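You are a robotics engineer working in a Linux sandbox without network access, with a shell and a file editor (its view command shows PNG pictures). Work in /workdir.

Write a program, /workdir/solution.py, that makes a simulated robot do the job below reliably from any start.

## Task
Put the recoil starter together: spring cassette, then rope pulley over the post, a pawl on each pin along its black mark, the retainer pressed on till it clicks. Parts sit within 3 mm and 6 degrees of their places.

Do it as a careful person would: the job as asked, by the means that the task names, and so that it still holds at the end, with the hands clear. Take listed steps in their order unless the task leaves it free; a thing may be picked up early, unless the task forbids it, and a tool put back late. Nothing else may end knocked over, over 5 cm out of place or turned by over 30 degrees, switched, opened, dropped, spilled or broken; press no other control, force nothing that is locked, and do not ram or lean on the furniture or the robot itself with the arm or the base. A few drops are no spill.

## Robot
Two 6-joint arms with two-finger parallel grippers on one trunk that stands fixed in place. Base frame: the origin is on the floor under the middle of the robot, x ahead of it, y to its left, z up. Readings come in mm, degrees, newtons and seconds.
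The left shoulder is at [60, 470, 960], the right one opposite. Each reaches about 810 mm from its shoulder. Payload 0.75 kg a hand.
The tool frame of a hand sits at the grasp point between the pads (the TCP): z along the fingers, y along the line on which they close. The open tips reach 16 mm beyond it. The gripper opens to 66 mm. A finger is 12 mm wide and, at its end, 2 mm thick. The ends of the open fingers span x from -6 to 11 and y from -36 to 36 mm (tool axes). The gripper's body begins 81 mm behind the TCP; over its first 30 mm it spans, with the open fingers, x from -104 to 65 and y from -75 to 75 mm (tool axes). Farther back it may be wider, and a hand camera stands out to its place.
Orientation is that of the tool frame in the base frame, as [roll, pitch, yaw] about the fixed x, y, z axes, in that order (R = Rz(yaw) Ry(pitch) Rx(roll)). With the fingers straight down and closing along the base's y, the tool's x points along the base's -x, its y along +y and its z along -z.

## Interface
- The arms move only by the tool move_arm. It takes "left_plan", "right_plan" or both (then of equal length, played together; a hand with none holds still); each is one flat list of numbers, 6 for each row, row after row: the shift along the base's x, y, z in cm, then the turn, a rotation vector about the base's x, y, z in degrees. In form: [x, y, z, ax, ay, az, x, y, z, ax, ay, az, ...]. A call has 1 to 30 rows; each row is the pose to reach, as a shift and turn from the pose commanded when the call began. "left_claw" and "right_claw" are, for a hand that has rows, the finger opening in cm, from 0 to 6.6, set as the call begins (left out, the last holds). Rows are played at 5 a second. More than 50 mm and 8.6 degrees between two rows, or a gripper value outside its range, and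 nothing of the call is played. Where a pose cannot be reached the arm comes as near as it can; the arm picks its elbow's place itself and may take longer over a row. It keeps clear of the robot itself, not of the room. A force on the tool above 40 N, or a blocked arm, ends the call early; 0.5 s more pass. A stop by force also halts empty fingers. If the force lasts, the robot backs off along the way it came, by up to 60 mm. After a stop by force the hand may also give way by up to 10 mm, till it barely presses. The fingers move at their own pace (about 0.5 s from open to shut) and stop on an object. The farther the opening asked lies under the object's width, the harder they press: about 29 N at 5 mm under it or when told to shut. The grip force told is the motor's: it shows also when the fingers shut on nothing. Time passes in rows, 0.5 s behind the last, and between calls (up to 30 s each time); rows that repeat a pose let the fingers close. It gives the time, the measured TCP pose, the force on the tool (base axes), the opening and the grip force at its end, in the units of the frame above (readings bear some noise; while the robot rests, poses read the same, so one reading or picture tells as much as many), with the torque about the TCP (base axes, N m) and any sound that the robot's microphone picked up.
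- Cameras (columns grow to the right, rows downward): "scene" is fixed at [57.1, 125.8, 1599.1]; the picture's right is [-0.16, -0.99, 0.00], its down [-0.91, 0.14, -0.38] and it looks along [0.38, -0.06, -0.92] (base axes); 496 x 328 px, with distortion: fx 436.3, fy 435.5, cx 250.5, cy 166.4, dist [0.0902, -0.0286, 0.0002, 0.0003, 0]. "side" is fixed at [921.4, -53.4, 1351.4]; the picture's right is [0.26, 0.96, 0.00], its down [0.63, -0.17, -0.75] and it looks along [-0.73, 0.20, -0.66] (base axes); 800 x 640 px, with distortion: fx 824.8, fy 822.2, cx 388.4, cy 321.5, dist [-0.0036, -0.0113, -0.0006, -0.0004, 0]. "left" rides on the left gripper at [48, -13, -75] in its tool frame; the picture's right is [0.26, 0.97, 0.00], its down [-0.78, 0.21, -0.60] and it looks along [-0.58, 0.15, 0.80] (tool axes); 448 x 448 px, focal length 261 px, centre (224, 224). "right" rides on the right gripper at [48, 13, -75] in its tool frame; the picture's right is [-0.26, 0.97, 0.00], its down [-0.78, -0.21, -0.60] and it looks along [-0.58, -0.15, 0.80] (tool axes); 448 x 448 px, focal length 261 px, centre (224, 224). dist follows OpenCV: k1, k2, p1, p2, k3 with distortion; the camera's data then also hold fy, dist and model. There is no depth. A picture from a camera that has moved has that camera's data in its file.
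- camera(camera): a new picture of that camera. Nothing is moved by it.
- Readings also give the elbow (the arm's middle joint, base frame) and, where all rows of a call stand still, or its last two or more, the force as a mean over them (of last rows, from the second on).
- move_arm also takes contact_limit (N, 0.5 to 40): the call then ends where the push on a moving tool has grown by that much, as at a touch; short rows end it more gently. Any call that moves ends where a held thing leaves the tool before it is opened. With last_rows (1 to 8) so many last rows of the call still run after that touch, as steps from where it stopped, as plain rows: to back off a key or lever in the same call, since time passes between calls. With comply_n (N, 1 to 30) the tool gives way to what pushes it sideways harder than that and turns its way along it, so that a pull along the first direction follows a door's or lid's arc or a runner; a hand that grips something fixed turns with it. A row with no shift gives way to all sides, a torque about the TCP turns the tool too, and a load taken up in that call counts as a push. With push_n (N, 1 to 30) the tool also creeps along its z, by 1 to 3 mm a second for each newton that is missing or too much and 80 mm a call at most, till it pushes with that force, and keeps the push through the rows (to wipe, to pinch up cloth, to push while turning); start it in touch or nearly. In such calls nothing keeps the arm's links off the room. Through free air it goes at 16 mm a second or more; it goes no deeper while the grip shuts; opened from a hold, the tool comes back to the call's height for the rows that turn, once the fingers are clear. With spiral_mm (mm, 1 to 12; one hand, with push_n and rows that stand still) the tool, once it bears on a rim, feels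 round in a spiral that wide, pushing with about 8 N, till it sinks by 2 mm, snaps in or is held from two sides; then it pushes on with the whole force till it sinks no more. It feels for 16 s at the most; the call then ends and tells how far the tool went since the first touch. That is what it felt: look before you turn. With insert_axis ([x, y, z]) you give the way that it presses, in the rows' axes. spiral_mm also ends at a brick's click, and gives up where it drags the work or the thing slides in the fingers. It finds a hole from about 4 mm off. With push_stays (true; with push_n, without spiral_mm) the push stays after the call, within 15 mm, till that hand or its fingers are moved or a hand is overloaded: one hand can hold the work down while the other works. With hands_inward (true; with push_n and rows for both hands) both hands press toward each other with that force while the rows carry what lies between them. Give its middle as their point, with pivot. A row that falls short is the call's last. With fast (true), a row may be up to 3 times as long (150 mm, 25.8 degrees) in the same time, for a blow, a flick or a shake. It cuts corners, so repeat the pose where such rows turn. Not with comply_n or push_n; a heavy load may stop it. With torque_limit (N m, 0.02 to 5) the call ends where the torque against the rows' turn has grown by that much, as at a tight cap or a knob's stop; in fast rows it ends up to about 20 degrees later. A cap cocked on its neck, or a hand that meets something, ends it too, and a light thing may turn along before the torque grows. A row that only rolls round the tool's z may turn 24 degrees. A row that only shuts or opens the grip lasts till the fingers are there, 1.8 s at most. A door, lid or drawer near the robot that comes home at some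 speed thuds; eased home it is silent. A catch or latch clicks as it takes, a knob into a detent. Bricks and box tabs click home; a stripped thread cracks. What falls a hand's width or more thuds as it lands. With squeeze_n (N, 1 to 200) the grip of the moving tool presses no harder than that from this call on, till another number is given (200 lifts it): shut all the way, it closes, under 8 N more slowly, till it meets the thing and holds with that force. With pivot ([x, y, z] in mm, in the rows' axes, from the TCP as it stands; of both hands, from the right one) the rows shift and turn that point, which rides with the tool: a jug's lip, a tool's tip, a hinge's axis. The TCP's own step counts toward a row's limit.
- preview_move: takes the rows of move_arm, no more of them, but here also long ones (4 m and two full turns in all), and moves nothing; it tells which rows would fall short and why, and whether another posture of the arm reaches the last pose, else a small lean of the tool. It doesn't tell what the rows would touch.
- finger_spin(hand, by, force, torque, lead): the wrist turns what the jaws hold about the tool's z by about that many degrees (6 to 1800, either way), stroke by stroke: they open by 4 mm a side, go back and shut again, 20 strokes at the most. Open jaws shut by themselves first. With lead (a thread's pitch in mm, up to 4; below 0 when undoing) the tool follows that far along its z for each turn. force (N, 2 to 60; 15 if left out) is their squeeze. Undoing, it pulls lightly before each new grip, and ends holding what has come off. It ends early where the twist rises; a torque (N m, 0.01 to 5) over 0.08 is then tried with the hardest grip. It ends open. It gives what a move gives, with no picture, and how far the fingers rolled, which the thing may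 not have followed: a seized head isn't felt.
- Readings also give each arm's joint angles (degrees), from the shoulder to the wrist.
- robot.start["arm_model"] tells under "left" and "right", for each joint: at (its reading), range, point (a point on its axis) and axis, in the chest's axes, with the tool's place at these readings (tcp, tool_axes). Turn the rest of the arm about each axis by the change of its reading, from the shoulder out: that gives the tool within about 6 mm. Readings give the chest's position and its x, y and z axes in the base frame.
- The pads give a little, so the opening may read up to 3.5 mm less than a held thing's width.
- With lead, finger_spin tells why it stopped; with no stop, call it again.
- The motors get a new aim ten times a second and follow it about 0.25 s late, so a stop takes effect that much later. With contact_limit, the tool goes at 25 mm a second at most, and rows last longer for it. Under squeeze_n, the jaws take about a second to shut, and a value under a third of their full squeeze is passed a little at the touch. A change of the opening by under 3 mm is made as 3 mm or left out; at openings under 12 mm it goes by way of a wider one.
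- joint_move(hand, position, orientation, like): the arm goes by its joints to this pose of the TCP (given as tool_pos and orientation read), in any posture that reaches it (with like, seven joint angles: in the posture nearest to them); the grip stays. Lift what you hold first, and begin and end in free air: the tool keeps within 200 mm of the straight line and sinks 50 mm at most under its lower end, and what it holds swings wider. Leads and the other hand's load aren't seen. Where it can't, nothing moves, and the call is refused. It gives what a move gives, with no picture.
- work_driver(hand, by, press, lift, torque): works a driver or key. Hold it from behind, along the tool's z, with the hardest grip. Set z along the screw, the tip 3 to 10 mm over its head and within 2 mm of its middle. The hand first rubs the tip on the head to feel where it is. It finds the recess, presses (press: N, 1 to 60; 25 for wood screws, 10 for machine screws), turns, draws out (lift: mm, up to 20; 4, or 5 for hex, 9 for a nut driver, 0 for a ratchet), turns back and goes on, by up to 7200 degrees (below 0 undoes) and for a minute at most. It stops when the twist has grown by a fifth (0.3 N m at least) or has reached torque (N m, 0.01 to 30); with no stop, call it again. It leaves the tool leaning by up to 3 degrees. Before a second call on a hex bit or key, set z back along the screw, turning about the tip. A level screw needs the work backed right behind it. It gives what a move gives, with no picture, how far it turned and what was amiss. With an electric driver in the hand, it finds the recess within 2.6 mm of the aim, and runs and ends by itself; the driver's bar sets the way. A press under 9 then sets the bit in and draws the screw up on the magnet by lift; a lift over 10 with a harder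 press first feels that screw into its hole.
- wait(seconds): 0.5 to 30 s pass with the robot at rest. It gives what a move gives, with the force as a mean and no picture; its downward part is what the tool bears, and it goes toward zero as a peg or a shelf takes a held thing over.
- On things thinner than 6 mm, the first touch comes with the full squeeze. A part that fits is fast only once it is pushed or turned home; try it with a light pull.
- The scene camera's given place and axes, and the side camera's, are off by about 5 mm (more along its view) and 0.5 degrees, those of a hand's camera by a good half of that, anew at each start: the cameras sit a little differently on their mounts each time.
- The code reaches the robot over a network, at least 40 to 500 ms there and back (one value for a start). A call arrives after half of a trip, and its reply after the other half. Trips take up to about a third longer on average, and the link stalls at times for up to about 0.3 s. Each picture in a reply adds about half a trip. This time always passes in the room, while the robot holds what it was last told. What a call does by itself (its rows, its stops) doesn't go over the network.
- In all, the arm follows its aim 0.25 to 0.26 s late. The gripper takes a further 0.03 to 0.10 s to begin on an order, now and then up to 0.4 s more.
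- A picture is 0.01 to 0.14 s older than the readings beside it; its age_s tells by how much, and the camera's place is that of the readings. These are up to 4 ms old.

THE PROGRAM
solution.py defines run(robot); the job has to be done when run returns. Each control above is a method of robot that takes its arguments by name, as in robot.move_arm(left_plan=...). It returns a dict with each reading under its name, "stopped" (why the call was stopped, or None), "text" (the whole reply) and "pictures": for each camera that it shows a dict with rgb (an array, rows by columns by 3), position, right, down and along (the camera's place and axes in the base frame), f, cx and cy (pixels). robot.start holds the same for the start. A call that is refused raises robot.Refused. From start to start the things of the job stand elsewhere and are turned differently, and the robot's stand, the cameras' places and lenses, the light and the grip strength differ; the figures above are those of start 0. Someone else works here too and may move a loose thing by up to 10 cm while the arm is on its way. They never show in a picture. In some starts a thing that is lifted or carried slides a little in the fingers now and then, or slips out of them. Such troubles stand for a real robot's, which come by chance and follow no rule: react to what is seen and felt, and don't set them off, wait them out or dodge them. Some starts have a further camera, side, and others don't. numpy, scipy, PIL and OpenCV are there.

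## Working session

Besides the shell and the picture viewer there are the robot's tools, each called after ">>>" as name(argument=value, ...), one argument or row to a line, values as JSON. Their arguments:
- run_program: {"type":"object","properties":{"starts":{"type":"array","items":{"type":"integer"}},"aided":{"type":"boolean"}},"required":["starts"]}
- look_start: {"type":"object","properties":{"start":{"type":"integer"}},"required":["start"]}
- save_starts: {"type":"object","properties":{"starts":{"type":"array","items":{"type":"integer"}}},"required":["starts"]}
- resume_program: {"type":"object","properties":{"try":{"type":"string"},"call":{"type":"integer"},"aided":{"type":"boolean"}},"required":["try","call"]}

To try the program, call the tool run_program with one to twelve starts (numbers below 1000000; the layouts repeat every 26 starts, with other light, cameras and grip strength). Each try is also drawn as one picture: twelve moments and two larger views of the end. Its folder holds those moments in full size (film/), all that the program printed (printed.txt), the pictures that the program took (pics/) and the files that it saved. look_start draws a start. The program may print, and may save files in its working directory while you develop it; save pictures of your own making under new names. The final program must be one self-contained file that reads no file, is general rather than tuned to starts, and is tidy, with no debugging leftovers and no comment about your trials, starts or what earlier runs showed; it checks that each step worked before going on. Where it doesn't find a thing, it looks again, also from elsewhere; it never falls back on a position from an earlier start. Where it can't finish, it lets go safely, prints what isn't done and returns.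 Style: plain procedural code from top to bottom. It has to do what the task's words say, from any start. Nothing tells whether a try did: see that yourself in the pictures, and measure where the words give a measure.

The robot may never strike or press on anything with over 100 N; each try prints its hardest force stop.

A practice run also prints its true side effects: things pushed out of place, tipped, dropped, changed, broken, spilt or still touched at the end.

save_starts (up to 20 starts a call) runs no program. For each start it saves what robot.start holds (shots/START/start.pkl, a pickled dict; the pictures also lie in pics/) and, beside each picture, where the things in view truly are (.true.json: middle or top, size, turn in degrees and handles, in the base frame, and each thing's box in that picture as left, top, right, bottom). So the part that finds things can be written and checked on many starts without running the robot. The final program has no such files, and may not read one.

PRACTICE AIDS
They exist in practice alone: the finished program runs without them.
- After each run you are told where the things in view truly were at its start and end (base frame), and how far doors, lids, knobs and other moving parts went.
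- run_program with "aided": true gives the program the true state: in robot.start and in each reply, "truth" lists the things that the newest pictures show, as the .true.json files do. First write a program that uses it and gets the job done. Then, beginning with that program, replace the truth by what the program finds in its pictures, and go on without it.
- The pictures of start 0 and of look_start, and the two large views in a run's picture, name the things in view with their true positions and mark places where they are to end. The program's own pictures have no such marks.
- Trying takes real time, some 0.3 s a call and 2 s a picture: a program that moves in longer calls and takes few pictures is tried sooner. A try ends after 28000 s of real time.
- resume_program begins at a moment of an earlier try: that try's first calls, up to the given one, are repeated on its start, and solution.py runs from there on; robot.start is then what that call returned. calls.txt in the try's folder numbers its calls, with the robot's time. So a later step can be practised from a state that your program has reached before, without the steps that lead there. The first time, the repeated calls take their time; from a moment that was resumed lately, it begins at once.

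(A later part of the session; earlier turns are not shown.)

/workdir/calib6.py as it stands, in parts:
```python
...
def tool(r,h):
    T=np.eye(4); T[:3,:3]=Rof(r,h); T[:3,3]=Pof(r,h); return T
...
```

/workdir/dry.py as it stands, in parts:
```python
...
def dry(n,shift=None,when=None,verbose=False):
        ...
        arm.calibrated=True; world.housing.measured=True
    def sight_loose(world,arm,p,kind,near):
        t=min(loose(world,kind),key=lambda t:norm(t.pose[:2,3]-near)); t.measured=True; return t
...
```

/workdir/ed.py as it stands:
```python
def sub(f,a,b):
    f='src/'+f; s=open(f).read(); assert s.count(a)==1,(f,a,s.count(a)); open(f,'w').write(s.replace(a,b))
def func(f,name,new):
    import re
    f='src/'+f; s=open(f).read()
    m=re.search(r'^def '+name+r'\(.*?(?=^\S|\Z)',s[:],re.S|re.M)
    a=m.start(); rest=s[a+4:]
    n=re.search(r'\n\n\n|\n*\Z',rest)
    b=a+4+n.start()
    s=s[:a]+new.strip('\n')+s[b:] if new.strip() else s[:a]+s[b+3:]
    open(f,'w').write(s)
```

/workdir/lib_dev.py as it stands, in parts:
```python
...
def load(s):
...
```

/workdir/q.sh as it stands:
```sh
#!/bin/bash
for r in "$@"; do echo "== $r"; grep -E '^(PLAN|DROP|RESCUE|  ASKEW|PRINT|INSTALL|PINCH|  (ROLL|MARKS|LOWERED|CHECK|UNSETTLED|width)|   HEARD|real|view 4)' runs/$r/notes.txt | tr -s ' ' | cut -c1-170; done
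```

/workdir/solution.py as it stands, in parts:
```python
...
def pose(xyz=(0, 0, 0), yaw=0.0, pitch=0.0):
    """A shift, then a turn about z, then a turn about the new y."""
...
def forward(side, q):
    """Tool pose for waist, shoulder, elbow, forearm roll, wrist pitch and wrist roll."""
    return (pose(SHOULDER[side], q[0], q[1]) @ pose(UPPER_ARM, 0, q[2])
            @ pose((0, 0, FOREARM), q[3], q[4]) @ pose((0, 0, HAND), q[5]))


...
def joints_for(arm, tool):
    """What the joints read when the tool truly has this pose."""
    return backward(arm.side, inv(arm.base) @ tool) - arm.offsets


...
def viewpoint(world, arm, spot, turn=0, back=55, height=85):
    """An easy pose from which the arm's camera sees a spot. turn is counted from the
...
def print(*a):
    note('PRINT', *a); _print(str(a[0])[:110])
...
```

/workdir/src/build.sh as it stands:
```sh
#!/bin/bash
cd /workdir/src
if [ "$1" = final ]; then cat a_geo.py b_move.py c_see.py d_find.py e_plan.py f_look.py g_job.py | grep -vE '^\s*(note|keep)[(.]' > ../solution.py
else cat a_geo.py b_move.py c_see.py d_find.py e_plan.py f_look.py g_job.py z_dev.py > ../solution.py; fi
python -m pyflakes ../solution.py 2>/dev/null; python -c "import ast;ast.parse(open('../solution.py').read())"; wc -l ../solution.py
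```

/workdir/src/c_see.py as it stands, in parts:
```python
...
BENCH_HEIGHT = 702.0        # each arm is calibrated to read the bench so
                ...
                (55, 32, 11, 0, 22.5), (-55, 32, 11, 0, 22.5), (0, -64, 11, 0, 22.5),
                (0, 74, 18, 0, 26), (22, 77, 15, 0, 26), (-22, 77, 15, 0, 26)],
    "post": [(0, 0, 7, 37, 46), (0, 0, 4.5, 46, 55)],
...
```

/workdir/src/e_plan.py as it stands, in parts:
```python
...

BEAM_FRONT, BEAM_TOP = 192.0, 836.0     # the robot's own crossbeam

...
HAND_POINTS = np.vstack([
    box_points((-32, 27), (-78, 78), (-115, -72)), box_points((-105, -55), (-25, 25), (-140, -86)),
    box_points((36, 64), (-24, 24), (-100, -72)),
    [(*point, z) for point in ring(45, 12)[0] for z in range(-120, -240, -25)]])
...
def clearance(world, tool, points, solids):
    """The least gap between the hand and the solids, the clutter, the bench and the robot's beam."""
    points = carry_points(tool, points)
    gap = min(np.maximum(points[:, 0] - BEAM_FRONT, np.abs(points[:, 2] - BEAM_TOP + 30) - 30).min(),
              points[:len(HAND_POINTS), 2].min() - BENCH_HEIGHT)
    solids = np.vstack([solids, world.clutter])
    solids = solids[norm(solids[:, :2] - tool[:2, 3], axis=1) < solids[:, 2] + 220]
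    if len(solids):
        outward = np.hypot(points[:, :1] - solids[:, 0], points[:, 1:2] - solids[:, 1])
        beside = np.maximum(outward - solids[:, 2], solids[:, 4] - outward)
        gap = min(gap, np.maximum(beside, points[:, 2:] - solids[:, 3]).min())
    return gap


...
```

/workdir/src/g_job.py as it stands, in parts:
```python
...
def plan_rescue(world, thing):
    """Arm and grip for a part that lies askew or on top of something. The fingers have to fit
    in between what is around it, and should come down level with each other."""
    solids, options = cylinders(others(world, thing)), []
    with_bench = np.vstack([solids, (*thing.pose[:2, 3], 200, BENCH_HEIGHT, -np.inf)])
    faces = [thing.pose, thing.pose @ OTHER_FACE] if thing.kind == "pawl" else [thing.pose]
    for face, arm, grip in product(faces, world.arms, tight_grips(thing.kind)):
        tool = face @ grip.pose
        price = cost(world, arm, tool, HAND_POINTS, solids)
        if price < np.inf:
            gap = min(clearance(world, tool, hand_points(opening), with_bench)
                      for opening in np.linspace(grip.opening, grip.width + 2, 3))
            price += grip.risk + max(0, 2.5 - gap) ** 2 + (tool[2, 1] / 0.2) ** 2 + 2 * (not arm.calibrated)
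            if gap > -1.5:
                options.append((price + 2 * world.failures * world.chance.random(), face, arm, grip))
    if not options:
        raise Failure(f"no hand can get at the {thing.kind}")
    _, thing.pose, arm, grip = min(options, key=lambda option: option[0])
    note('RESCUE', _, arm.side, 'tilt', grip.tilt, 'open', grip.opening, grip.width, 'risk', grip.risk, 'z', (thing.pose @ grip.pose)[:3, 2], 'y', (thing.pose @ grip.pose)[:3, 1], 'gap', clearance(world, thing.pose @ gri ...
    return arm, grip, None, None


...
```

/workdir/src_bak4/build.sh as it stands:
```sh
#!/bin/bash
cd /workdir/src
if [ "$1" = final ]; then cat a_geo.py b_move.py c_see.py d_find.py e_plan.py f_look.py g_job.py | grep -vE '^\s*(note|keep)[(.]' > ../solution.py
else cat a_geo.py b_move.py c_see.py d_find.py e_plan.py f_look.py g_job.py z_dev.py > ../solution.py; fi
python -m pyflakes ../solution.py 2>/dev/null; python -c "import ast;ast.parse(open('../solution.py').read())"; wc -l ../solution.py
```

```bash
cd /workdir; cat > /tmp/e.py <<'EOF'
from ed import *
sub('c_see.py','''                (0, 74, 18, 0, 26), (22, 77, 15, 0, 26), (-22, 77, 15, 0, 26)],''','''                (0, 61, 7, 0, 20), (0, 71, 8, 0, 21), *[(x, 82, 9, 0, 21) for x in (-22, -11, 0, 11, 22)]],''')
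sub('g_job.py','''            price += grip.risk + max(0, 2.5 - gap) ** 2 + (tool[2, 1] / 0.2) ** 2 + 2 * (not arm.calibrated)
            if gap > -1.5:''','''            price += grip.risk + max(0, 2.5 - gap) ** 2 + (tool[2, 1] / 0.2) ** 2 + 2 * (not arm.calibrated)
            if gap > -4:''')
EOF
PYTHONPATH=/workdir python /tmp/e.py; sed -i 's/def sight_loose(world,arm,p,kind,near)/def sight_loose(world,p,kind,near)/' dry.py; src/build.sh; cat runs/034_start63/notes.txt | tail -60 | cut -c1-200
```

```text
1835 ../solution.py
  housing q 0.81 [-0.47 -0.77  0.57 -0.03  0.01  0.03]
  pawl on pin 0.88 [ 0.35  0.01 -0.17 -0.27  0.37 -0.42]
  by pawl [-0.32]
  pulley q 0.82 [ 0.04  0.37  0.75 -0.33  0.07  0.29]
  pulley off [-0.68 -0.3 ] [array([-0.3 , -0.66])]
  CHECK pawl 0.2 [ -2.35   4.43  -0.45  -0.42   0.14 142.34]
  sight pawl [276.  48.] 1.5 0.56 [281.87  43.11 702.05] 144.49
  ASKEW 1.0 [280.65  48.22 719.83] lean 25.21 r 52.73
PRINT Trouble: no hand can get at the pawl.
INSTALL pawl call 222
    way 2 0.48 3
  [11 see_pawl t=384.7]
  housing q 0.85 [-0.01 -0.16  0.09 -0.02  0.06  0.03]
  pawl on pin 0.88 [-0.07  0.06  0.15 -0.07  0.01  0.08]
  by pawl [-0.42]
  pulley q 0.81 [-0.06  0.34  0.55 -0.21  0.31 -0.01]
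  pulley off [-0.8  -0.18] [array([-0.04, -0.6 ])]
  CHECK pawl 0.28 [  4.12  -2.36   0.01   0.07   0.   108.  ]
  sight pawl [268.  46.] 1.55 0.56 [270.68  40.66 702.26] 131.19
  ASKEW 0.97 [279.74  48.72 722.27] lean 28.02 r 53.9
PRINT Trouble: no hand can get at the pawl.
INSTALL pawl call 225
    way 0 5.82 2
  [12 see_pawl t=395.0]
  housing q 0.88 [ 0.03  0.09 -0.19 -0.05  0.01  0.01]
  pawl on pin 0.84 [-0.01  0.01  0.04 -0.04  0.05  0.12]
  by pawl [0.37]
  pulley q 0.79 [-0.    0.02  0.33 -0.17  0.37 -0.27]
  pulley off [-0.81 -0.3 ] [array([-0.16, -0.61])]
  CHECK pawl 0.21 [   4.31   -2.65    0.25    0.08    0.12 -155.7 ]
  sight pawl [268.  46.] 1.56 0.58 [270.75  40.39 701.84] 65.99
  ASKEW 0.94 [279.65  48.75 721.84] lean 27.24 r 53.87
PRINT Trouble: no hand can get at the pawl.
INSTALL pawl call 228
    way 81 -3.22 4
  [13 see_pawl t=415.4]
  housing q 0.84 [-0.35  0.19  0.1   0.03 -0.04 -0.  ]
  pawl on pin 0.97 [-0.17  0.06  0.14 -0.32  0.21  0.45]
  by pawl [-0.3]
  pulley q 0.67 [ 0.13  0.28  0.4  -0.32 -0.39  0.36]
  pulley off [-0.57 -0.18] [array([-0.08, -0.67])]
  CHECK pawl 0.38 [ -1.88  -6.09   0.38  -0.16   0.56 -52.94]
  sight pawl [282.  56.] 1.47 0.42 [289.84  54.48 702.02] 42.95
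  ASKEW 0.97 [285.14  55.01 714.14] lean 18.81 r 53.57
PRINT Trouble: no hand can get at the pawl.
INSTALL pawl call 232
    way 0 1.46 2
  [14 see_pawl t=425.9]
  housing q 0.84 [ 0.22  0.01 -0.12  0.06 -0.03 -0.05]
  pawl on pin 0.97 [-0.12 -0.17  0.13 -0.22  0.26  0.11]
  by pawl [0.34]
  pulley q 0.72 [-0.31  0.13  0.58 -0.2  -0.37 -0.27]
  pulley off [-0.72 -0.29] [array([-0.19, -0.6 ])]
  CHECK pawl 0.41 [ -6.16  -0.51   0.28  -0.6    0.3  121.4 ]
  sight pawl [282.  56.] 1.47 0.39 [290.76  54.63 701.96] 157.45
  ASKEW 1.0 [283.51  54.73 718.59] lean 22.9 r 54.57
PRINT Trouble: no hand can get at the pawl.
    way 24 -0.95 5
PRINT Not done: pawl, retainer
real 553.38 cpu 41.67
```

```bash
cd /workdir; : > drops.txt; echo 034_start63/w_pawl_216.pkl > resume.txt; ls runs/034_start63/*.pkl
```

```text
runs/034_start63/log.pkl
runs/034_start63/moves.pkl
runs/034_start63/w_pawl_172.pkl
runs/034_start63/w_pawl_194.pkl
runs/034_start63/w_pawl_216.pkl
runs/034_start63/w_pawl_222.pkl
runs/034_start63/w_pawl_225.pkl
runs/034_start63/w_pawl_228.pkl
runs/034_start63/w_pawl_232.pkl
```

>>> resume_program(
  try="034_start63",
  call=216,
)

```text
start 63: the program ran to its end; ended at 441 s after 26 calls; force stops 0; side effects: none; picture: runs/035_start63/film.png
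truly, at the start (base frame, mm): starter housing middle [331.0, 30.0, 729.0], turned 48.0 degrees; spring cassette middle [342.0, 250.0, 707.0], turned -158.0 degrees; rope pulley middle [395.0, 157.0, 718.0], turned 46.0 degrees; starter pawl middle [454.0, -43.0, 706.0], turned 164.0 degrees; starter pawl middle [411.0, -99.0, 706.0], turned -21.0 degrees; retainer middle [507.0, 65.0, 709.0], turned 29.0 degrees; fuel bottle cap middle [389.0, 389.0, 886.0], turned -45.0 degrees; fuel bottle middle [389.0, 389.0, 797.0], turned -45.0 degrees; funnel middle [502.0, 304.0, 752.0], turned -45.0 degrees; hose clips carton middle [580.0, 148.0, 737.0], turned -31.0 degrees; parts scale tare button middle [558.0, 494.0, 721.0], slid to -0.0 (shut 0.0, open 2.0); measuring jug middle [742.0, 361.0, 774.0], turned 55.0 degrees
truly, at the end (base frame, mm): starter housing middle [331.0, 32.0, 729.0], turned 48.0 degrees; rope pulley middle [339.0, 24.0, 732.0], turned 34.0 degrees; starter pawl middle [330.0, 9.0, 743.0], turned -133.0 degrees; starter pawl middle [197.0, 105.0, 706.0], turned -130.0 degrees; retainer middle [507.0, 65.0, 709.0], turned 29.0 degrees
truly, parts that move: parts scale tare button slides from 0 (shut) to 2 (open) mm: -0 at the start, -0 to -0 on the way, -0 at the end
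Trouble: no hand can get at the pawl.
Trouble: no hand can get at the pawl.
Trouble: no hand can get at the pawl.
Trouble: it found no way there; nothing moved.
Trouble: it found no way there; nothing moved.
Trouble: it found no way there; nothing moved.
Not done: pawl, retainer
```

```bash
cd /workdir; cat runs/035_start63/notes.txt | cut -c1-220; cat runs/035_start63/calls.txt | tail -30 | cut -c1-200
```

```text
INSTALL pawl call 216
    way 0 1.65 2
    way 2 0.21 3
  [0 see_pawl t=370.2]
  housing q 0.85 [-0.56 -0.84  0.67 -0.01 -0.01  0.07]
  pawl on pin 0.94 [ 0.33 -0.04 -0.18 -0.33  0.35 -0.33]
  by pawl [-0.41]
  pulley q 0.88 [ 0.07  0.33  0.64 -0.43 -0.02  0.18]
  pulley off [-0.68 -0.23] [array([-0.2, -0.7])]
  CHECK pawl 0.23 [ -1.51   1.29   0.18  -0.39   0.15 132.35]
  sight pawl [184.  96.] 0.55 0.74 [174.87  94.65 702.03] 38.46
  ASKEW 0.49 [175.49  97.68 714.87] lean 88.03 r 168.36
  sight pawl [303.68  33.14] 0 0.47 [288.66  34.94 702.16] 117.85
    way 2 0.5 3
  [1 see_pawl t=380.8]
  housing q 0.89 [ 0.03  0.48 -0.22  0.14 -0.09 -0.05]
  pawl on pin 0.93 [-0.22 -0.02  0.3  -0.26  0.07  0.36]
  by pawl [-0.37]
  pulley q 0.72 [-0.17  0.25  0.57 -0.2  -0.33  0.25]
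  pulley off [-0.62 -0.15] [array([-0.12, -0.61])]
  CHECK pawl 0.31 [ -7.27  -1.14  -0.85   0.24   0.02 135.31]
  sight pawl [180.  98.] 1.62 0.38 [175.61  96.12 702.  ] 38.92
  ASKEW 1.0 [173.1   96.75 709.56] lean 90.76 r 169.67
PRINT Trouble: no hand can get at the pawl.
INSTALL pawl call 224
    way 2 1.57 3
  [2 see_pawl t=401.0]
  sight pawl [182. 100.] 1.35 0.45 [177.65  94.18 701.96] 53.17
  ASKEW 0.81 [173.45  97.11 707.55] lean 89.82 r 169.52
PRINT Trouble: no hand can get at the pawl.
INSTALL pawl call 228
    way 0 3.29 1
  [3 see_pawl t=410.8]
  sight pawl [182. 100.] 1.31 0.42 [177.94  93.69 701.97] 53.75
  ASKEW 0.79 [182.   100.14 694.04] lean 73.54 r 163.55
  sight pawl [173.45  97.11] 0 0.42 [177.91  93.68 701.97] 53.71
    way 0 0.97 2
  [4 see_pawl t=420.5]
  sight pawl [182. 100.] 1.19 0.4 [175.8   89.66 701.97] 59.92
  ASKEW 0.9 [189.37 101.1  702.57] lean 91.51 r 157.74
PRINT Trouble: no hand can get at the pawl.
INSTALL pawl call 233
    way 1 2.0 3
PRINT Trouble: it found no way there; nothing moved.
INSTALL pawl call 237
    way 0 2.0 2
PRINT Trouble: it found no way there; nothing moved.
    way 0 10.64 2
PRINT Trouble: it found no way there; nothing moved.
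PRINT Not done: pawl, retainer
real 215.17 cpu 35.92
210 338.9 s move_arm
211 339.0 s camera
212 344.4 s move_arm
213 345.8 s move_arm
214 347.4 s wait
215 347.5 s camera
216 348.9 s move_arm
217 355.6 s move_arm
218 359.1 s move_arm
219 365.8 s move_arm
220 370.2 s move_arm
221 370.3 s camera
222 380.8 s move_arm
223 380.9 s camera
224 389.9 s move_arm
225 396.6 s move_arm
226 401.0 s move_arm
227 401.1 s camera
228 409.8 s move_arm
229 410.8 s move_arm
230 410.9 s camera
231 420.5 s move_arm
232 420.5 s camera
233 429.4 s move_arm
234 436.1 s move_arm
235 436.8 s move_arm
236 438.1 s move_arm
237 439.0 s move_arm
238 440.2 s move_arm
239 441.2 s move_arm
```

View /workdir/runs/035_start63/film.png

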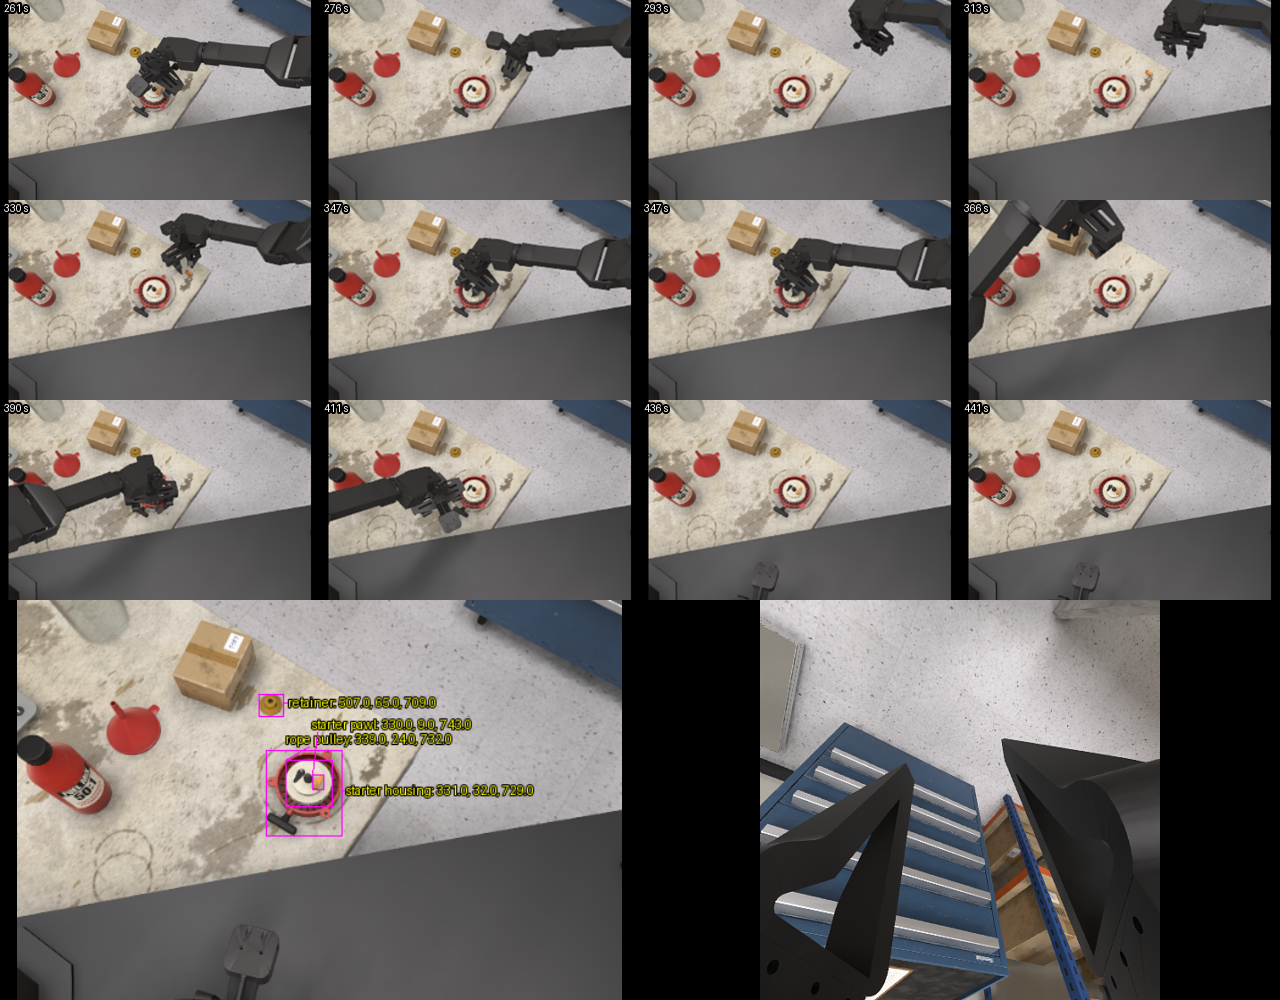

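```bash
cd /workdir; ls runs/035_start63; cat runs/035_start63/printed.txt | tail; python - <<'EOF'
import pickle,numpy as np
from solution import *
np.set_printoptions(precision=1,suppress=True,linewidth=200)
M=pickle.load(open('runs/035_start63/moves.pkl','rb'))
for m in M[-4:]:
    side,start,path,way,cmd,end,free=m
    print(side,'start',start,'goal',path[-1],'end',end, forward(side,end)[:3,3], forward(side,end)[:3,2])
for c in (233,237):
    w=pickle.load(open(f'runs/035_start63/w_pawl_{c}.pkl','rb'))
    a=w.arms[0]; print(c,a.joints,forward('left',a.joints)[:3,3],a.reply['text'][:1500]); print([ (t.kind,t.pose[:3,3]) for t in w.things])
    if c==233:
        for turn in (0,60,-60):
            v=viewpoint(w,a,w.things[4].pose[:2,3] if w.things[4].base is None else w.things[3].pose[:2,3],turn); print(v[:3,3],v[:3,2],joints_for(a,v))
EOF
```

```text
calls.txt
film
film.png
log.pkl
moves.pkl
notes.txt
pics
printed.txt
solution.py
w_pawl_216.pkl
w_pawl_224.pkl
w_pawl_228.pkl
w_pawl_233.pkl
w_pawl_237.pkl
Trouble: no hand can get at the pawl.
Trouble: no hand can get at the pawl.
Trouble: no hand can get at the pawl.
Trouble: it found no way there; nothing moved.
Trouble: it found no way there; nothing moved.
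Trouble: it found no way there; nothing moved.
Not done: pawl, retainer
left
left
left
left
233
[('housing', array([323. ,  17.3, 702. ])), ('cassette', array([322.8,  17.2, 706. ])), ('pulley', array([322.
[277.4 203.5 823. ]
[-51.4 146.5 872.5]
[279.  132.5 805. ]
237
[('housing', array([323. ,  17.3, 702. ])), ('cassette', array([322.8,  17.2, 706. ])), ('pulley', array([322.
```

```bash
cd /workdir; cat > /tmp/t.py <<'EOF'
import pickle,numpy as np
from solution import *
from builtins import print
np.set_printoptions(precision=1,suppress=True,linewidth=200)
M=pickle.load(open('runs/035_start63/moves.pkl','rb'))
for m in M[-4:]:
    side,start,path,way,cmd,end,free=m
    print(side,'start',start,'goal',path[-1],'end',end, forward(side,end)[:3,3], forward(side,end)[:3,2])
for c in (233,237):
    w=pickle.load(open(f'runs/035_start63/w_pawl_{c}.pkl','rb'))
    a=w.arms[0]; print(c,a.joints,forward('left',a.joints)[:3,3],a.reply['text'][:1500]); print([ (t.kind,t.pose[:3,3]) for t in w.things])
EOF
PYTHONPATH=. python /tmp/t.py; ls runs/035_start63/film runs/035_start63/pics
```

```text
runs/035_start63/film:
00_261s.png
01_276s.png
02_293s.png
03_313s.png
04_330s.png
05_347s.png
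06_347s.png
07_366s.png
08_390s.png
09_411s.png
10_436s.png
11_441s.png

runs/035_start63/pics:
260_left.json
260_left.png
262_left.json
262_left.png
267_left.json
267_left.png
271_left.json
271_left.png
273_left.json
273_left.pngTraceback (most recent call last):
  File "/tmp/t.py", line 2, in <module>
    from solution import *
  File "/workdir/solution.py", line 9, in <module>
    import cv2
ModuleNotFoundError: No module named 'cv2'
```

```bash
cd /workdir; echo $PYTHONPATH; cp /tmp/t.py _t.py; python _t.py
```

```text
left start [-60.7  38.3  87.8   3.   61.1   1.2] goal [-62.9  40.9  82.9  -7.1  58.9 -56.1] end [-63.3  41.1  82.8  -5.7  59.  -57.5] [260.9  32.  781.2] [-0.1  0.  -1. ]
left start [-63.4  41.2  83.1  -5.7  58.8 -57.5] goal [-59.5  25.3 107.6   3.   44.7 104.3] end [-59.   26.3 105.3   1.7  48.1 105.7] [275.9 119.5 803.5] [ 0.  0. -1.]
left start [-58.9  26.5 105.4   1.8  48.  105.6] goal [-59.4  25.3 107.7   3.   44.7 104.3] end [-59.2  24.8 107.6   2.7  44.8 105.2] [276.  120.2 805.6] [ 0.1 -0.  -1. ]
left start [-59.2  24.8 107.6   2.7  44.8 105.2] goal [-53.1  14.8 121.    3.   41.8  80.6] end [-53.1  14.  121.5   2.4  41.3  81.8] [276.  191.5 823.9] [ 0.1 -0.  -1. ]
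233 [-53.   13.8 121.6   2.4  41.3  81.7] [276.1 192.5 824.4] time: 429.4
left_tool_pos: [276.1, 192.5, 824.4]
left_orientation: [176.5, -1.2, 43.6]
left_force: [2.4, -3.4, -3.6]
left_mean force: [2.37, -4.19, -2.91]
left_ft_torque: [0.0, -0.03, -0.1]
left_gripper_width: 66.1
left_gripper_force: 0.0
left_joint angles: [53.0, 13.8, 0.0, 121.6, -2.5, 41.3, -81.6]
left_elbow: [138.0, 367.1, 1236.9]
right_tool_pos: [413.6, -567.6, 1084.5]
right_orientation: [178.9, -3.1, -176.1]
right_force: [0.6, 0.4, -0.4]
right_mean force: [-0.24, 0.33, 0.05]
right_ft_torque: [0.0, 0.0, -0.02]
right_gripper_width: 42.7
right_gripper_force: 0.0
right_joint angles: [-15.4, 3.9, 0.0, 80.6, 0.0, 98.9, -19.3]
right_elbow: [136.7, -491.0, 1254.8]
left joints allow a turn about the tool's z of: [90.0, -250.0]
chest position: [-0.1, 0.1, 960.0]
chest axes: [[1.0, 0.0, 0.0], [0.0, 1.0, 0.0], [0.0, 0.0, 1.0]]
[('housing', array([323. ,  17.3, 702. ])), ('cassette', array([322.8,  17.2, 706. ])), ('pulley', array([322.7,  16.8, 716. ])), ('pawl', array([308. ,   7.1, 739. ])), ('pawl', array([189.4, 101.1, 702.6])), ('retainer', array([488.,  58., 702.]))]
237 [-109.1    4.6  121.8   16.2   49.8  -91.9] [-11.4 133.5 881.5] time: 438.1
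left_tool_pos: [-11.4, 133.5, 881.5]
left_orientation: [-177.0, 12.9, 153.0]
left_force: [2.9, 5.8, 1.5]
left_mean force: [3.15, 4.85, 0.48]
left_ft_torque: [-0.01, 0.06, -0.07]
left_gripper_width: 66.1
left_gripper_force: 0.1
left_joint angles: [109.1, 4.6, 0.0, 121.8, -16.2, 49.9, 91.9]
left_elbow: [33.3, 391.2, 1254.0]
right_tool_pos: [413.7, -567.6, 1084.4]
right_orientation: [178.9, -3.1, -176.1]
right_force: [-0.2, -0.1, 0.2]
right_mean force: [-0.45, 0.12, -0.17]
right_ft_torque: [0.05, 0.01, -0.03]
right_gripper_width: 42.7
right_gripper_force: 0.1
right_joint angles: [-15.5, 3.9, 0.0, 80.6, 0.0, 98.9, -19.3]
right_elbow: [136.7, -491.0, 1254.8]
left joints allow a turn about the tool's z of: [260.0, -80.0]
chest position: [-0.1, 0.1, 960.0]
chest axes: [[1.0, 0.0, 0.0], [0.0, 1.0, 0.0], [0.0, 0.0, 1.0]]
[('housing', array([323. ,  17.3, 702. ])), ('cassette', array([322.8,  17.2, 706. ])), ('pulley', array([322.7,  16.8, 716. ])), ('pawl', array([308. ,   7.1, 739. ])), ('pawl', array([189.4, 101.1, 702.6])), ('retainer', array([488.,  58., 702.]))]
```

```bash
cd /workdir; cat > _e.py <<'EOF'
from ed import *
sub('e_plan.py','''BEAM_FRONT, BEAM_TOP = 192.0, 836.0     # the robot's own crossbeam''','''BEAM_FRONT, BEAM_TOP, TRUNK_FRONT = 192.0, 836.0, 40.0      # the robot's own crossbeam and trunk''')
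sub('e_plan.py','''    """The least gap between the hand and the solids, the clutter, the bench and the robot's beam."""''','''    """The least gap between the hand and the solids, the clutter, the bench and the robot's body."""''')
sub('e_plan.py','''              points[:len(HAND_POINTS), 2].min() - BENCH_HEIGHT)''','''              points[:, 0].min() - TRUNK_FRONT, points[:len(HAND_POINTS), 2].min() - BENCH_HEIGHT)''')
EOF
python _e.py; src/build.sh; (python dry.py 'range(0,13)' > d1.txt 2>&1 & python dry.py 'range(13,26)' > d2.txt 2>&1; wait); grep -hv '^    ' d1.txt d2.txt
```

```text
1835 ../solution.py
0 ok housing [385.  95.] rows 1577 cpu 10 carton 30 ways ['82', '139']
1 ok housing [476. -22.] rows 1209 cpu 4 carton 40 ways []
2 ok housing [440.  91.] rows 1535 cpu 7 carton 16 ways ['26', '26']
3 ok housing [397. -77.] rows 1676 cpu 6 carton 38 ways []
4 ok housing [424. -97.] rows 1258 cpu 6 carton 53 ways []
5 ok housing [515. 105.] rows 1593 cpu 5 carton 99 ways []
6 ok housing [428. -66.] rows 1566 cpu 7 carton 13 ways ['46', '49']
7 ok housing [516. -19.] rows 1524 cpu 6 carton 99 ways ['65', '31']
8 ok housing [409.  69.] rows 1602 cpu 6 carton 41 ways []
9 ok housing [474. 138.] rows 1209 cpu 4 carton 99 ways []
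10 ok housing [288. -67.] rows 1456 cpu 6 carton 24 ways ['12', '14', '15', '17', '47']
11 ok housing [343.  20.] rows 1329 cpu 6 carton 10 ways ['80', '53']
12 ok housing [ 509. -136.] rows 2047 cpu 8 carton 52 ways ['26']
13 ok housing [444. 176.] rows 1171 cpu 5 carton 6 ways ['36', '40']
14 ok housing [410. -63.] rows 1504 cpu 6 carton 35 ways []
15 ok housing [388. -40.] rows 1590 cpu 5 carton 36 ways ['21']
16 ok housing [433. 106.] rows 1236 cpu 5 carton 15 ways ['41']
17 ok housing [487.  13.] rows 1740 cpu 6 carton 23 ways []
18 ok housing [479.  69.] rows 1500 cpu 5 carton 49 ways []
19 ok housing [422. 100.] rows 1749 cpu 7 carton 6 ways []
20 ok housing [449.  13.] rows 1346 cpu 7 carton 12 ways ['127', '61', '61', '13']
21 ok housing [491. 132.] rows 1339 cpu 5 carton 28 ways []
22 ok housing [417.  42.] rows 1428 cpu 6 carton 6 ways []
23 ok housing [444.  34.] rows 1578 cpu 8 carton 34 ways ['59', '45', '47', '23']
24 ok housing [448.  67.] rows 1803 cpu 7 carton 99 ways ['52', '32']
25 ok housing [395. -14.] rows 1425 cpu 5 carton 63 ways []
```

>>> run_program(
  starts=[67,68,70,72,75,76,77,74],
)

```text
start 67: the program ran to its end; ended at 505 s after 308 calls; force stops 0; side effects: none; picture: runs/036_start67/film.png
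truly, at the start (base frame, mm): starter housing middle [403.0, -40.0, 729.0], turned -90.0 degrees; spring cassette middle [468.0, 128.0, 707.0], turned -77.0 degrees; rope pulley middle [269.0, 71.0, 718.0], turned 91.0 degrees; starter pawl middle [409.0, -144.0, 706.0], turned -41.0 degrees; starter pawl middle [529.0, 47.0, 706.0], turned -173.0 degrees; retainer middle [261.0, -68.0, 709.0], turned 137.0 degrees; fuel bottle cap middle [600.0, 150.0, 886.0], turned -90.0 degrees; hose clips carton middle [565.0, -155.0, 737.0], turned -76.0 degrees; fuel bottle middle [600.0, 150.0, 797.0], turned -90.0 degrees; funnel middle [620.0, 10.0, 752.0], turned -90.0 degrees
truly, at the end (base frame, mm): starter housing middle [401.0, -45.0, 729.0], turned -88.0 degrees; spring cassette middle [391.0, -45.0, 711.0], turned -91.0 degrees; rope pulley middle [390.0, -45.0, 732.0], turned 115.0 degrees; starter pawl middle [403.0, -55.0, 743.0], turned -53.0 degrees; starter pawl middle [377.0, -33.0, 743.0], turned 126.0 degrees; retainer middle [390.0, -45.0, 756.0], turned 129.0 degrees
truly, parts that move: parts scale tare button slides from 0 (shut) to 2 (open) mm: -0 at the start, -0 to -0 on the way, -0 at the end
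Trouble: the left arm was stopped: stopped in row 1 (left hand): the held thing left the tool; the commanded p
The starter is assembled.

start 68: the program ran to its end; ended at 529 s after 317 calls; force stops 0; side effects: none; picture: runs/036_start68/film.png
truly, at the start (base frame, mm): starter housing middle [444.0, 116.0, 729.0], turned -46.0 degrees; spring cassette middle [233.0, 141.0, 707.0], turned -94.0 degrees; rope pulley middle [380.0, -25.0, 718.0], turned -58.0 degrees; starter pawl middle [346.0, 245.0, 706.0], turned 161.0 degrees; starter pawl middle [500.0, 17.0, 706.0], turned 107.0 degrees; retainer middle [565.0, 62.0, 709.0], turned -123.0 degrees; fuel bottle cap middle [460.0, 389.0, 886.0], turned -45.0 degrees; fuel bottle middle [460.0, 389.0, 797.0], turned -45.0 degrees; funnel middle [573.0, 304.0, 752.0], turned -45.0 degrees; hose clips carton middle [651.0, 148.0, 737.0], turned -31.0 degrees
truly, at the end (base frame, mm): starter housing middle [443.0, 116.0, 729.0], turned -47.0 degrees; spring cassette middle [436.0, 108.0, 711.0], turned -51.0 degrees; rope pulley middle [436.0, 108.0, 732.0], turned 5.0 degrees; starter pawl middle [421.0, 100.0, 743.0], turned -163.0 degrees; starter pawl middle [451.0, 116.0, 743.0], turned 14.0 degrees; retainer middle [436.0, 108.0, 756.0], turned 110.0 degrees; fuel bottle cap middle [460.0, 389.0, 886.0], turned -45.0 degrees; fuel bottle middle [460.0, 389.0, 797.0], turned -45.0 degrees; index card middle [460.0, 672.0, 703.0], turned -39.0 degrees; ink pad middle [382.0, 834.0, 710.0], turned -45.0 degrees; parts scale tare button middle [629.0, 494.0, 721.0], slid to -0.0 (shut 0.0, open 2.0)
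truly, parts that move: parts scale tare button slides from 0 (shut) to 2 (open) mm: -0 at the start, -0 to -0 on the way, -0 at the end
The starter is assembled.

start 70: the program ran to its end; ended at 518 s after 347 calls; force stops 0; side effects: none; picture: runs/036_start70/film.png
truly, at the start (base frame, mm): starter housing middle [490.0, 80.0, 729.0], turned -45.0 degrees; spring cassette middle [388.0, 253.0, 707.0], turned -135.0 degrees; rope pulley middle [331.0, 172.0, 718.0], turned -24.0 degrees; starter pawl middle [481.0, -142.0, 706.0], turned -95.0 degrees; starter pawl middle [267.0, 55.0, 706.0], turned -104.0 degrees; retainer middle [365.0, 16.0, 709.0], turned -17.0 degrees; fuel bottle cap middle [495.0, 354.0, 886.0], turned -45.0 degrees; fuel bottle middle [495.0, 354.0, 797.0], turned -45.0 degrees; funnel middle [608.0, 269.0, 752.0], turned -45.0 degrees; hose clips carton middle [686.0, 113.0, 737.0], turned -31.0 degrees
truly, at the end (base frame, mm): starter housing middle [490.0, 81.0, 729.0], turned -46.0 degrees; spring cassette middle [483.0, 73.0, 711.0], turned -105.0 degrees; rope pulley middle [482.0, 73.0, 732.0], turned 63.0 degrees; starter pawl middle [482.0, 56.0, 743.0], turned -106.0 degrees; starter pawl middle [482.0, 91.0, 743.0], turned 77.0 degrees; retainer middle [482.0, 74.0, 756.0], turned -8.0 degrees; fuel bottle cap middle [495.0, 354.0, 886.0], turned -45.0 degrees; fuel bottle middle [495.0, 354.0, 797.0], turned -45.0 degrees
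The starter is assembled.

start 72: the program ran to its end; ended at 390 s after 242 calls; force stops 0; side effects: none; picture: runs/036_start72/film.png
truly, at the start (base frame, mm): starter housing middle [444.0, 28.0, 729.0], turned 20.0 degrees; spring cassette middle [342.0, 284.0, 707.0], turned 145.0 degrees; rope pulley middle [285.0, 136.0, 718.0], turned 43.0 degrees; starter pawl middle [390.0, 213.0, 706.0], turned 150.0 degrees; starter pawl middle [266.0, 0.0, 706.0], turned -36.0 degrees; retainer middle [411.0, -137.0, 709.0], turned -145.0 degrees; fuel bottle cap middle [424.0, 354.0, 886.0], turned -45.0 degrees; fuel bottle middle [424.0, 354.0, 797.0], turned -45.0 degrees; funnel middle [537.0, 269.0, 752.0], turned -45.0 degrees; hose clips carton middle [615.0, 113.0, 737.0], turned -31.0 degrees; parts scale tare button middle [593.0, 459.0, 721.0], slid to -0.0 (shut 0.0, open 2.0); measuring jug middle [778.0, 325.0, 774.0], turned 55.0 degrees; parts scale middle [615.0, 559.0, 711.0], turned -45.0 degrees; index card middle [424.0, 636.0, 703.0], turned -39.0 degrees
truly, at the end (base frame, mm): starter housing middle [444.0, 28.0, 729.0], turned 20.0 degrees; spring cassette middle [447.0, 17.0, 711.0], turned 50.0 degrees; rope pulley middle [447.0, 18.0, 732.0], turned -162.0 degrees; starter pawl middle [434.0, 6.0, 743.0], turned -148.0 degrees; starter pawl middle [459.0, 30.0, 743.0], turned 30.0 degrees; retainer middle [447.0, 18.0, 756.0], turned -144.0 degrees; fuel bottle cap middle [424.0, 354.0, 886.0], turned -45.0 degrees; fuel bottle middle [424.0, 354.0, 797.0], turned -45.0 degrees; index card middle [424.0, 636.0, 703.0], turned -39.0 degrees; ink pad middle [346.0, 799.0, 710.0], turned -45.0 degrees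; parts scale tare button middle [593.0, 459.0, 721.0], slid to -0.0 (shut 0.0, open 2.0); parts scale middle [615.0, 559.0, 711.0], turned -45.0 degrees
truly, parts that move: parts scale tare button slides from 0 (shut) to 2 (open) mm: -0 at the start, -0 to -0 on the way, -0 at the end
The starter is assembled.

start 75: the program ran to its end; ended at 596 s after 323 calls; force stops 0; side effects: none; picture: runs/036_start75/film.png
truly, at the start (base frame, mm): starter housing middle [455.0, 45.0, 729.0], turned -45.0 degrees; spring cassette middle [421.0, 215.0, 707.0], turned -107.0 degrees; rope pulley middle [260.0, 97.0, 718.0], turned 33.0 degrees; starter pawl middle [489.0, 169.0, 706.0], turned -86.0 degrees; starter pawl middle [547.0, -11.0, 706.0], turned -22.0 degrees; retainer middle [414.0, -125.0, 709.0], turned 94.0 degrees; fuel bottle cap middle [460.0, 318.0, 886.0], turned -45.0 degrees; fuel bottle middle [460.0, 318.0, 797.0], turned -45.0 degrees; funnel middle [573.0, 233.0, 752.0], turned -45.0 degrees; hose clips carton middle [651.0, 78.0, 737.0], turned -31.0 degrees
truly, at the end (base frame, mm): starter housing middle [455.0, 39.0, 729.0], turned -44.0 degrees; spring cassette middle [449.0, 31.0, 711.0], turned 38.0 degrees; rope pulley middle [448.0, 31.0, 732.0], turned -138.0 degrees; starter pawl middle [441.0, 15.0, 743.0], turned -127.0 degrees; starter pawl middle [454.0, 47.0, 743.0], turned 53.0 degrees; retainer middle [448.0, 32.0, 756.0], turned -137.0 degrees; fuel bottle cap middle [460.0, 318.0, 886.0], turned -45.0 degrees; index card middle [460.0, 601.0, 703.0], turned -39.0 degrees; fuel bottle middle [460.0, 318.0, 797.0], turned -45.0 degrees
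truly, parts that move: parts scale tare button slides from 0 (shut) to 2 (open) mm: -0 at the start, -0 to -0 on the way, -0 at the end
Trouble: the left arm was stopped: stopped in row 12 (left hand): the held thing left the tool; the commanded 
The starter is assembled.

start 76: the program ran to its end; ended at 623 s after 338 calls; force stops 0; side effects: none; picture: runs/036_start76/film.png
truly, at the start (base frame, mm): starter housing middle [457.0, 80.0, 729.0], turned -36.0 degrees; spring cassette middle [428.0, 257.0, 707.0], turned 64.0 degrees; rope pulley middle [327.0, 192.0, 718.0], turned -88.0 degrees; starter pawl middle [396.0, -64.0, 706.0], turned -171.0 degrees; starter pawl middle [429.0, -110.0, 706.0], turned 79.0 degrees; retainer middle [582.0, -28.0, 709.0], turned -61.0 degrees; fuel bottle cap middle [495.0, 354.0, 886.0], turned -45.0 degrees; fuel bottle middle [495.0, 354.0, 797.0], turned -45.0 degrees; funnel middle [608.0, 269.0, 752.0], turned -45.0 degrees; hose clips carton middle [686.0, 113.0, 737.0], turned -31.0 degrees
truly, at the end (base frame, mm): starter housing middle [453.0, 81.0, 729.0], turned -37.0 degrees; spring cassette middle [448.0, 72.0, 711.0], turned 16.0 degrees; rope pulley middle [448.0, 73.0, 732.0], turned -139.0 degrees; starter pawl middle [442.0, 58.0, 743.0], turned -119.0 degrees; starter pawl middle [455.0, 90.0, 743.0], turned 51.0 degrees; retainer middle [597.0, -13.0, 709.0], turned -70.0 degrees; fuel bottle cap middle [495.0, 354.0, 886.0], turned -45.0 degrees; fuel bottle middle [495.0, 354.0, 797.0], turned -45.0 degrees
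Trouble: the pawl is not where it was.
Trouble: the fingers have missed the retainer.
Trouble: the right arm was stopped: stopped in row 8 (right hand): the held thing left the tool; the commanded
Trouble: the fingers have missed the retainer.
Trouble: the fingers have missed the retainer.
Trouble: no arm can bring the retainer to its seat.
Trouble: no arm can bring the retainer to its seat.
Not done: retainer

start 77: the program ran to its end; ended at 498 s after 289 calls; force stops 0; side effects: none; picture: runs/036_start77/film.png
truly, at the start (base frame, mm): starter housing middle [406.0, -3.0, 729.0], turned -47.0 degrees; spring cassette middle [453.0, -153.0, 707.0], turned -144.0 degrees; rope pulley middle [281.0, 128.0, 718.0], turned -76.0 degrees; starter pawl middle [594.0, -111.0, 706.0], turned -1.0 degrees; starter pawl middle [257.0, 29.0, 706.0], turned 87.0 degrees; retainer middle [572.0, -54.0, 709.0], turned -58.0 degrees; fuel bottle cap middle [495.0, 283.0, 886.0], turned -45.0 degrees; fuel bottle middle [495.0, 283.0, 797.0], turned -45.0 degrees; funnel middle [608.0, 198.0, 752.0], turned -45.0 degrees; parts scale tare button middle [664.0, 388.0, 721.0], slid to -0.0 (shut 0.0, open 2.0); hose clips carton middle [686.0, 42.0, 737.0], turned -31.0 degrees; index card middle [495.0, 566.0, 703.0], turned -39.0 degrees; parts scale middle [686.0, 488.0, 711.0], turned -45.0 degrees
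truly, at the end (base frame, mm): starter housing middle [404.0, -2.0, 729.0], turned -48.0 degrees; spring cassette middle [397.0, -9.0, 711.0], turned -128.0 degrees; rope pulley middle [396.0, -9.0, 732.0], turned 143.0 degrees; starter pawl middle [413.0, -13.0, 743.0], turned -24.0 degrees; starter pawl middle [379.0, -6.0, 743.0], turned 155.0 degrees; retainer middle [396.0, -9.0, 756.0], turned -50.0 degrees; fuel bottle cap middle [495.0, 283.0, 886.0], turned -45.0 degrees; index card middle [495.0, 566.0, 703.0], turned -39.0 degrees; fuel bottle middle [495.0, 283.0, 797.0], turned -45.0 degrees
truly, parts that move: parts scale tare button slides from 0 (shut) to 2 (open) mm: -0 at the start, -0 to -0 on the way, -0 at the end
Trouble: the cassette is not where it was.
The starter is assembled.

start 74: the program ran to its end; ended at 421 s after 271 calls; force stops 0; side effects: none; picture: runs/036_start74/film.png
truly, at the start (base frame, mm): starter housing middle [429.0, 52.0, 729.0], turned -49.0 degrees; spring cassette middle [316.0, 272.0, 707.0], turned 40.0 degrees; rope pulley middle [353.0, 162.0, 718.0], turned -59.0 degrees; starter pawl middle [329.0, -12.0, 706.0], turned 38.0 degrees; starter pawl middle [560.0, 22.0, 706.0], turned 61.0 degrees; retainer middle [434.0, -127.0, 709.0], turned 166.0 degrees; fuel bottle cap middle [424.0, 354.0, 886.0], turned -45.0 degrees; fuel bottle middle [424.0, 354.0, 797.0], turned -45.0 degrees; funnel middle [537.0, 269.0, 752.0], turned -45.0 degrees; hose clips carton middle [615.0, 113.0, 737.0], turned -31.0 degrees
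truly, at the end (base frame, mm): starter housing middle [430.0, 55.0, 729.0], turned -50.0 degrees; spring cassette middle [422.0, 48.0, 711.0], turned 13.0 degrees; rope pulley middle [421.0, 48.0, 732.0], turned -135.0 degrees; starter pawl middle [427.0, 64.0, 743.0], turned 57.0 degrees; starter pawl middle [415.0, 31.0, 743.0], turned -124.0 degrees; retainer middle [422.0, 48.0, 756.0], turned -164.0 degrees; fuel bottle cap middle [424.0, 354.0, 886.0], turned -45.0 degrees; fuel bottle middle [424.0, 354.0, 797.0], turned -45.0 degrees; parts scale tare button middle [593.0, 459.0, 721.0], slid to -0.0 (shut 0.0, open 2.0); parts scale middle [615.0, 559.0, 711.0], turned -45.0 degrees
truly, parts that move: parts scale tare button slides from 0 (shut) to 2 (open) mm: -0 at the start, -0 to -0 on the way, -0 at the end
The starter is assembled.
```

```bash
cd /workdir; ./q.sh 036_start76 | tail -50; grep -n "INSTALL retainer" runs/036_start76/notes.txt
```

```text
 LOWERED cassette 0.36
 CHECK cassette 0.91 [ 0.63 0.15 0.53 -0.18 -0.08 0.01]
INSTALL pulley call 69
PLAN pulley 0.54 left tilt 0 w 52.0 seat [0. 0.] [-45.49 33.16 111.88 -1.5 34.63 -19.88]
 width 52.9
 LOWERED pulley 0.54
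 CHECK pulley 0.87 [-0.53 0.46 0.81 0.01 0.01 -0.14]
INSTALL pawl call 116
view 4 [-0. -0.1 0. -1.15 -1.76 1.78] [458.83 70.91 700.38] -37.82 misfit 0.81 base [-8.6 7.99 1.44] 1.12
PLAN pawl 4.03 left tilt 15 w 10.5 seat [17. 0.] [-54.16 67.56 42.84 -12.22 57.71 40.7 ]
PRINT Trouble: the pawl is not where it was.
INSTALL pawl call 139
PLAN pawl 3.1 left tilt 5 w 10.5 seat [17. 0.] [-55.55 57.09 63.3 -5.31 55.44 39.51]
 width 10.6
 LOWERED pawl 1.44
 ROLL -3.2 height 1.91
 ROLL 0.45 height 0.96
 CHECK pawl 1.0 [ 0.34 -0.68 -0.55 -0.58 -0.25 0.92]
INSTALL pawl call 182
PLAN pawl 2.3 right tilt 0 w 10.5 relay [400. -40.] [42.38 54.06 70.23 1.15 57.56 41.79]
 width 10.9
PLAN pawl 2.52 left tilt 15 w 10.5 seat [-17. 0.] [-56.67 61.66 55.13 0.44 47.95 -8.24]
 width 10.6
 LOWERED pawl 0.69
 ROLL -2.78 height 0.54
 ROLL -1.04 height 0.14
 CHECK pawl 0.88 [-0.74 -0.74 -0.51 -0.89 0.72 -0.27]
INSTALL retainer call 260
PLAN retainer 5.01 right tilt 35 w 20.5 relay [360. 140.] [ 38.5 66.97 49.68 7.58 30.47 -11.83]
 width 38.9
PRINT Trouble: the fingers have missed the retainer.
INSTALL retainer call 277
PLAN retainer 5.25 right tilt 35 w 20.5 relay [360. 140.] [ 38.64 67.14 49.35 7.38 30.62 -11.53]
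 width 20.2
 HEARD 293 539.2 ['stopped in row 8 (right hand): the held thing left the tool; the commanded pose is now the measured one']
PRINT Trouble: the right arm was stopped: stopped in row 8 (right hand): the held thing left the tool; the commanded pose is now the measured one.
INSTALL retainer call 296
PLAN retainer 5.47 right tilt 35 w 20.5 relay [360. 140.] [ 39.05 66.79 50.12 6.98 30.16 -10.86]
 width 38.9
PRINT Trouble: the fingers have missed the retainer.
INSTALL retainer call 312
PLAN retainer 6.1 right tilt 35 w 20.5 relay [360. 140.] [ 42.23 67.57 48.41 -13.88 32.46 22.22]
 width 0.0
PRINT Trouble: the fingers have missed the retainer.
INSTALL retainer call 329
PRINT Trouble: no arm can bring the retainer to its seat.
INSTALL retainer call 333
PRINT Trouble: no arm can bring the retainer to its seat.
PRINT Not done: retainer
real 626.24 cpu 30.79
341:INSTALL retainer call 260
360:INSTALL retainer call 277
379:INSTALL retainer call 296
397:INSTALL retainer call 312
415:INSTALL retainer call 329
421:INSTALL retainer call 333
```

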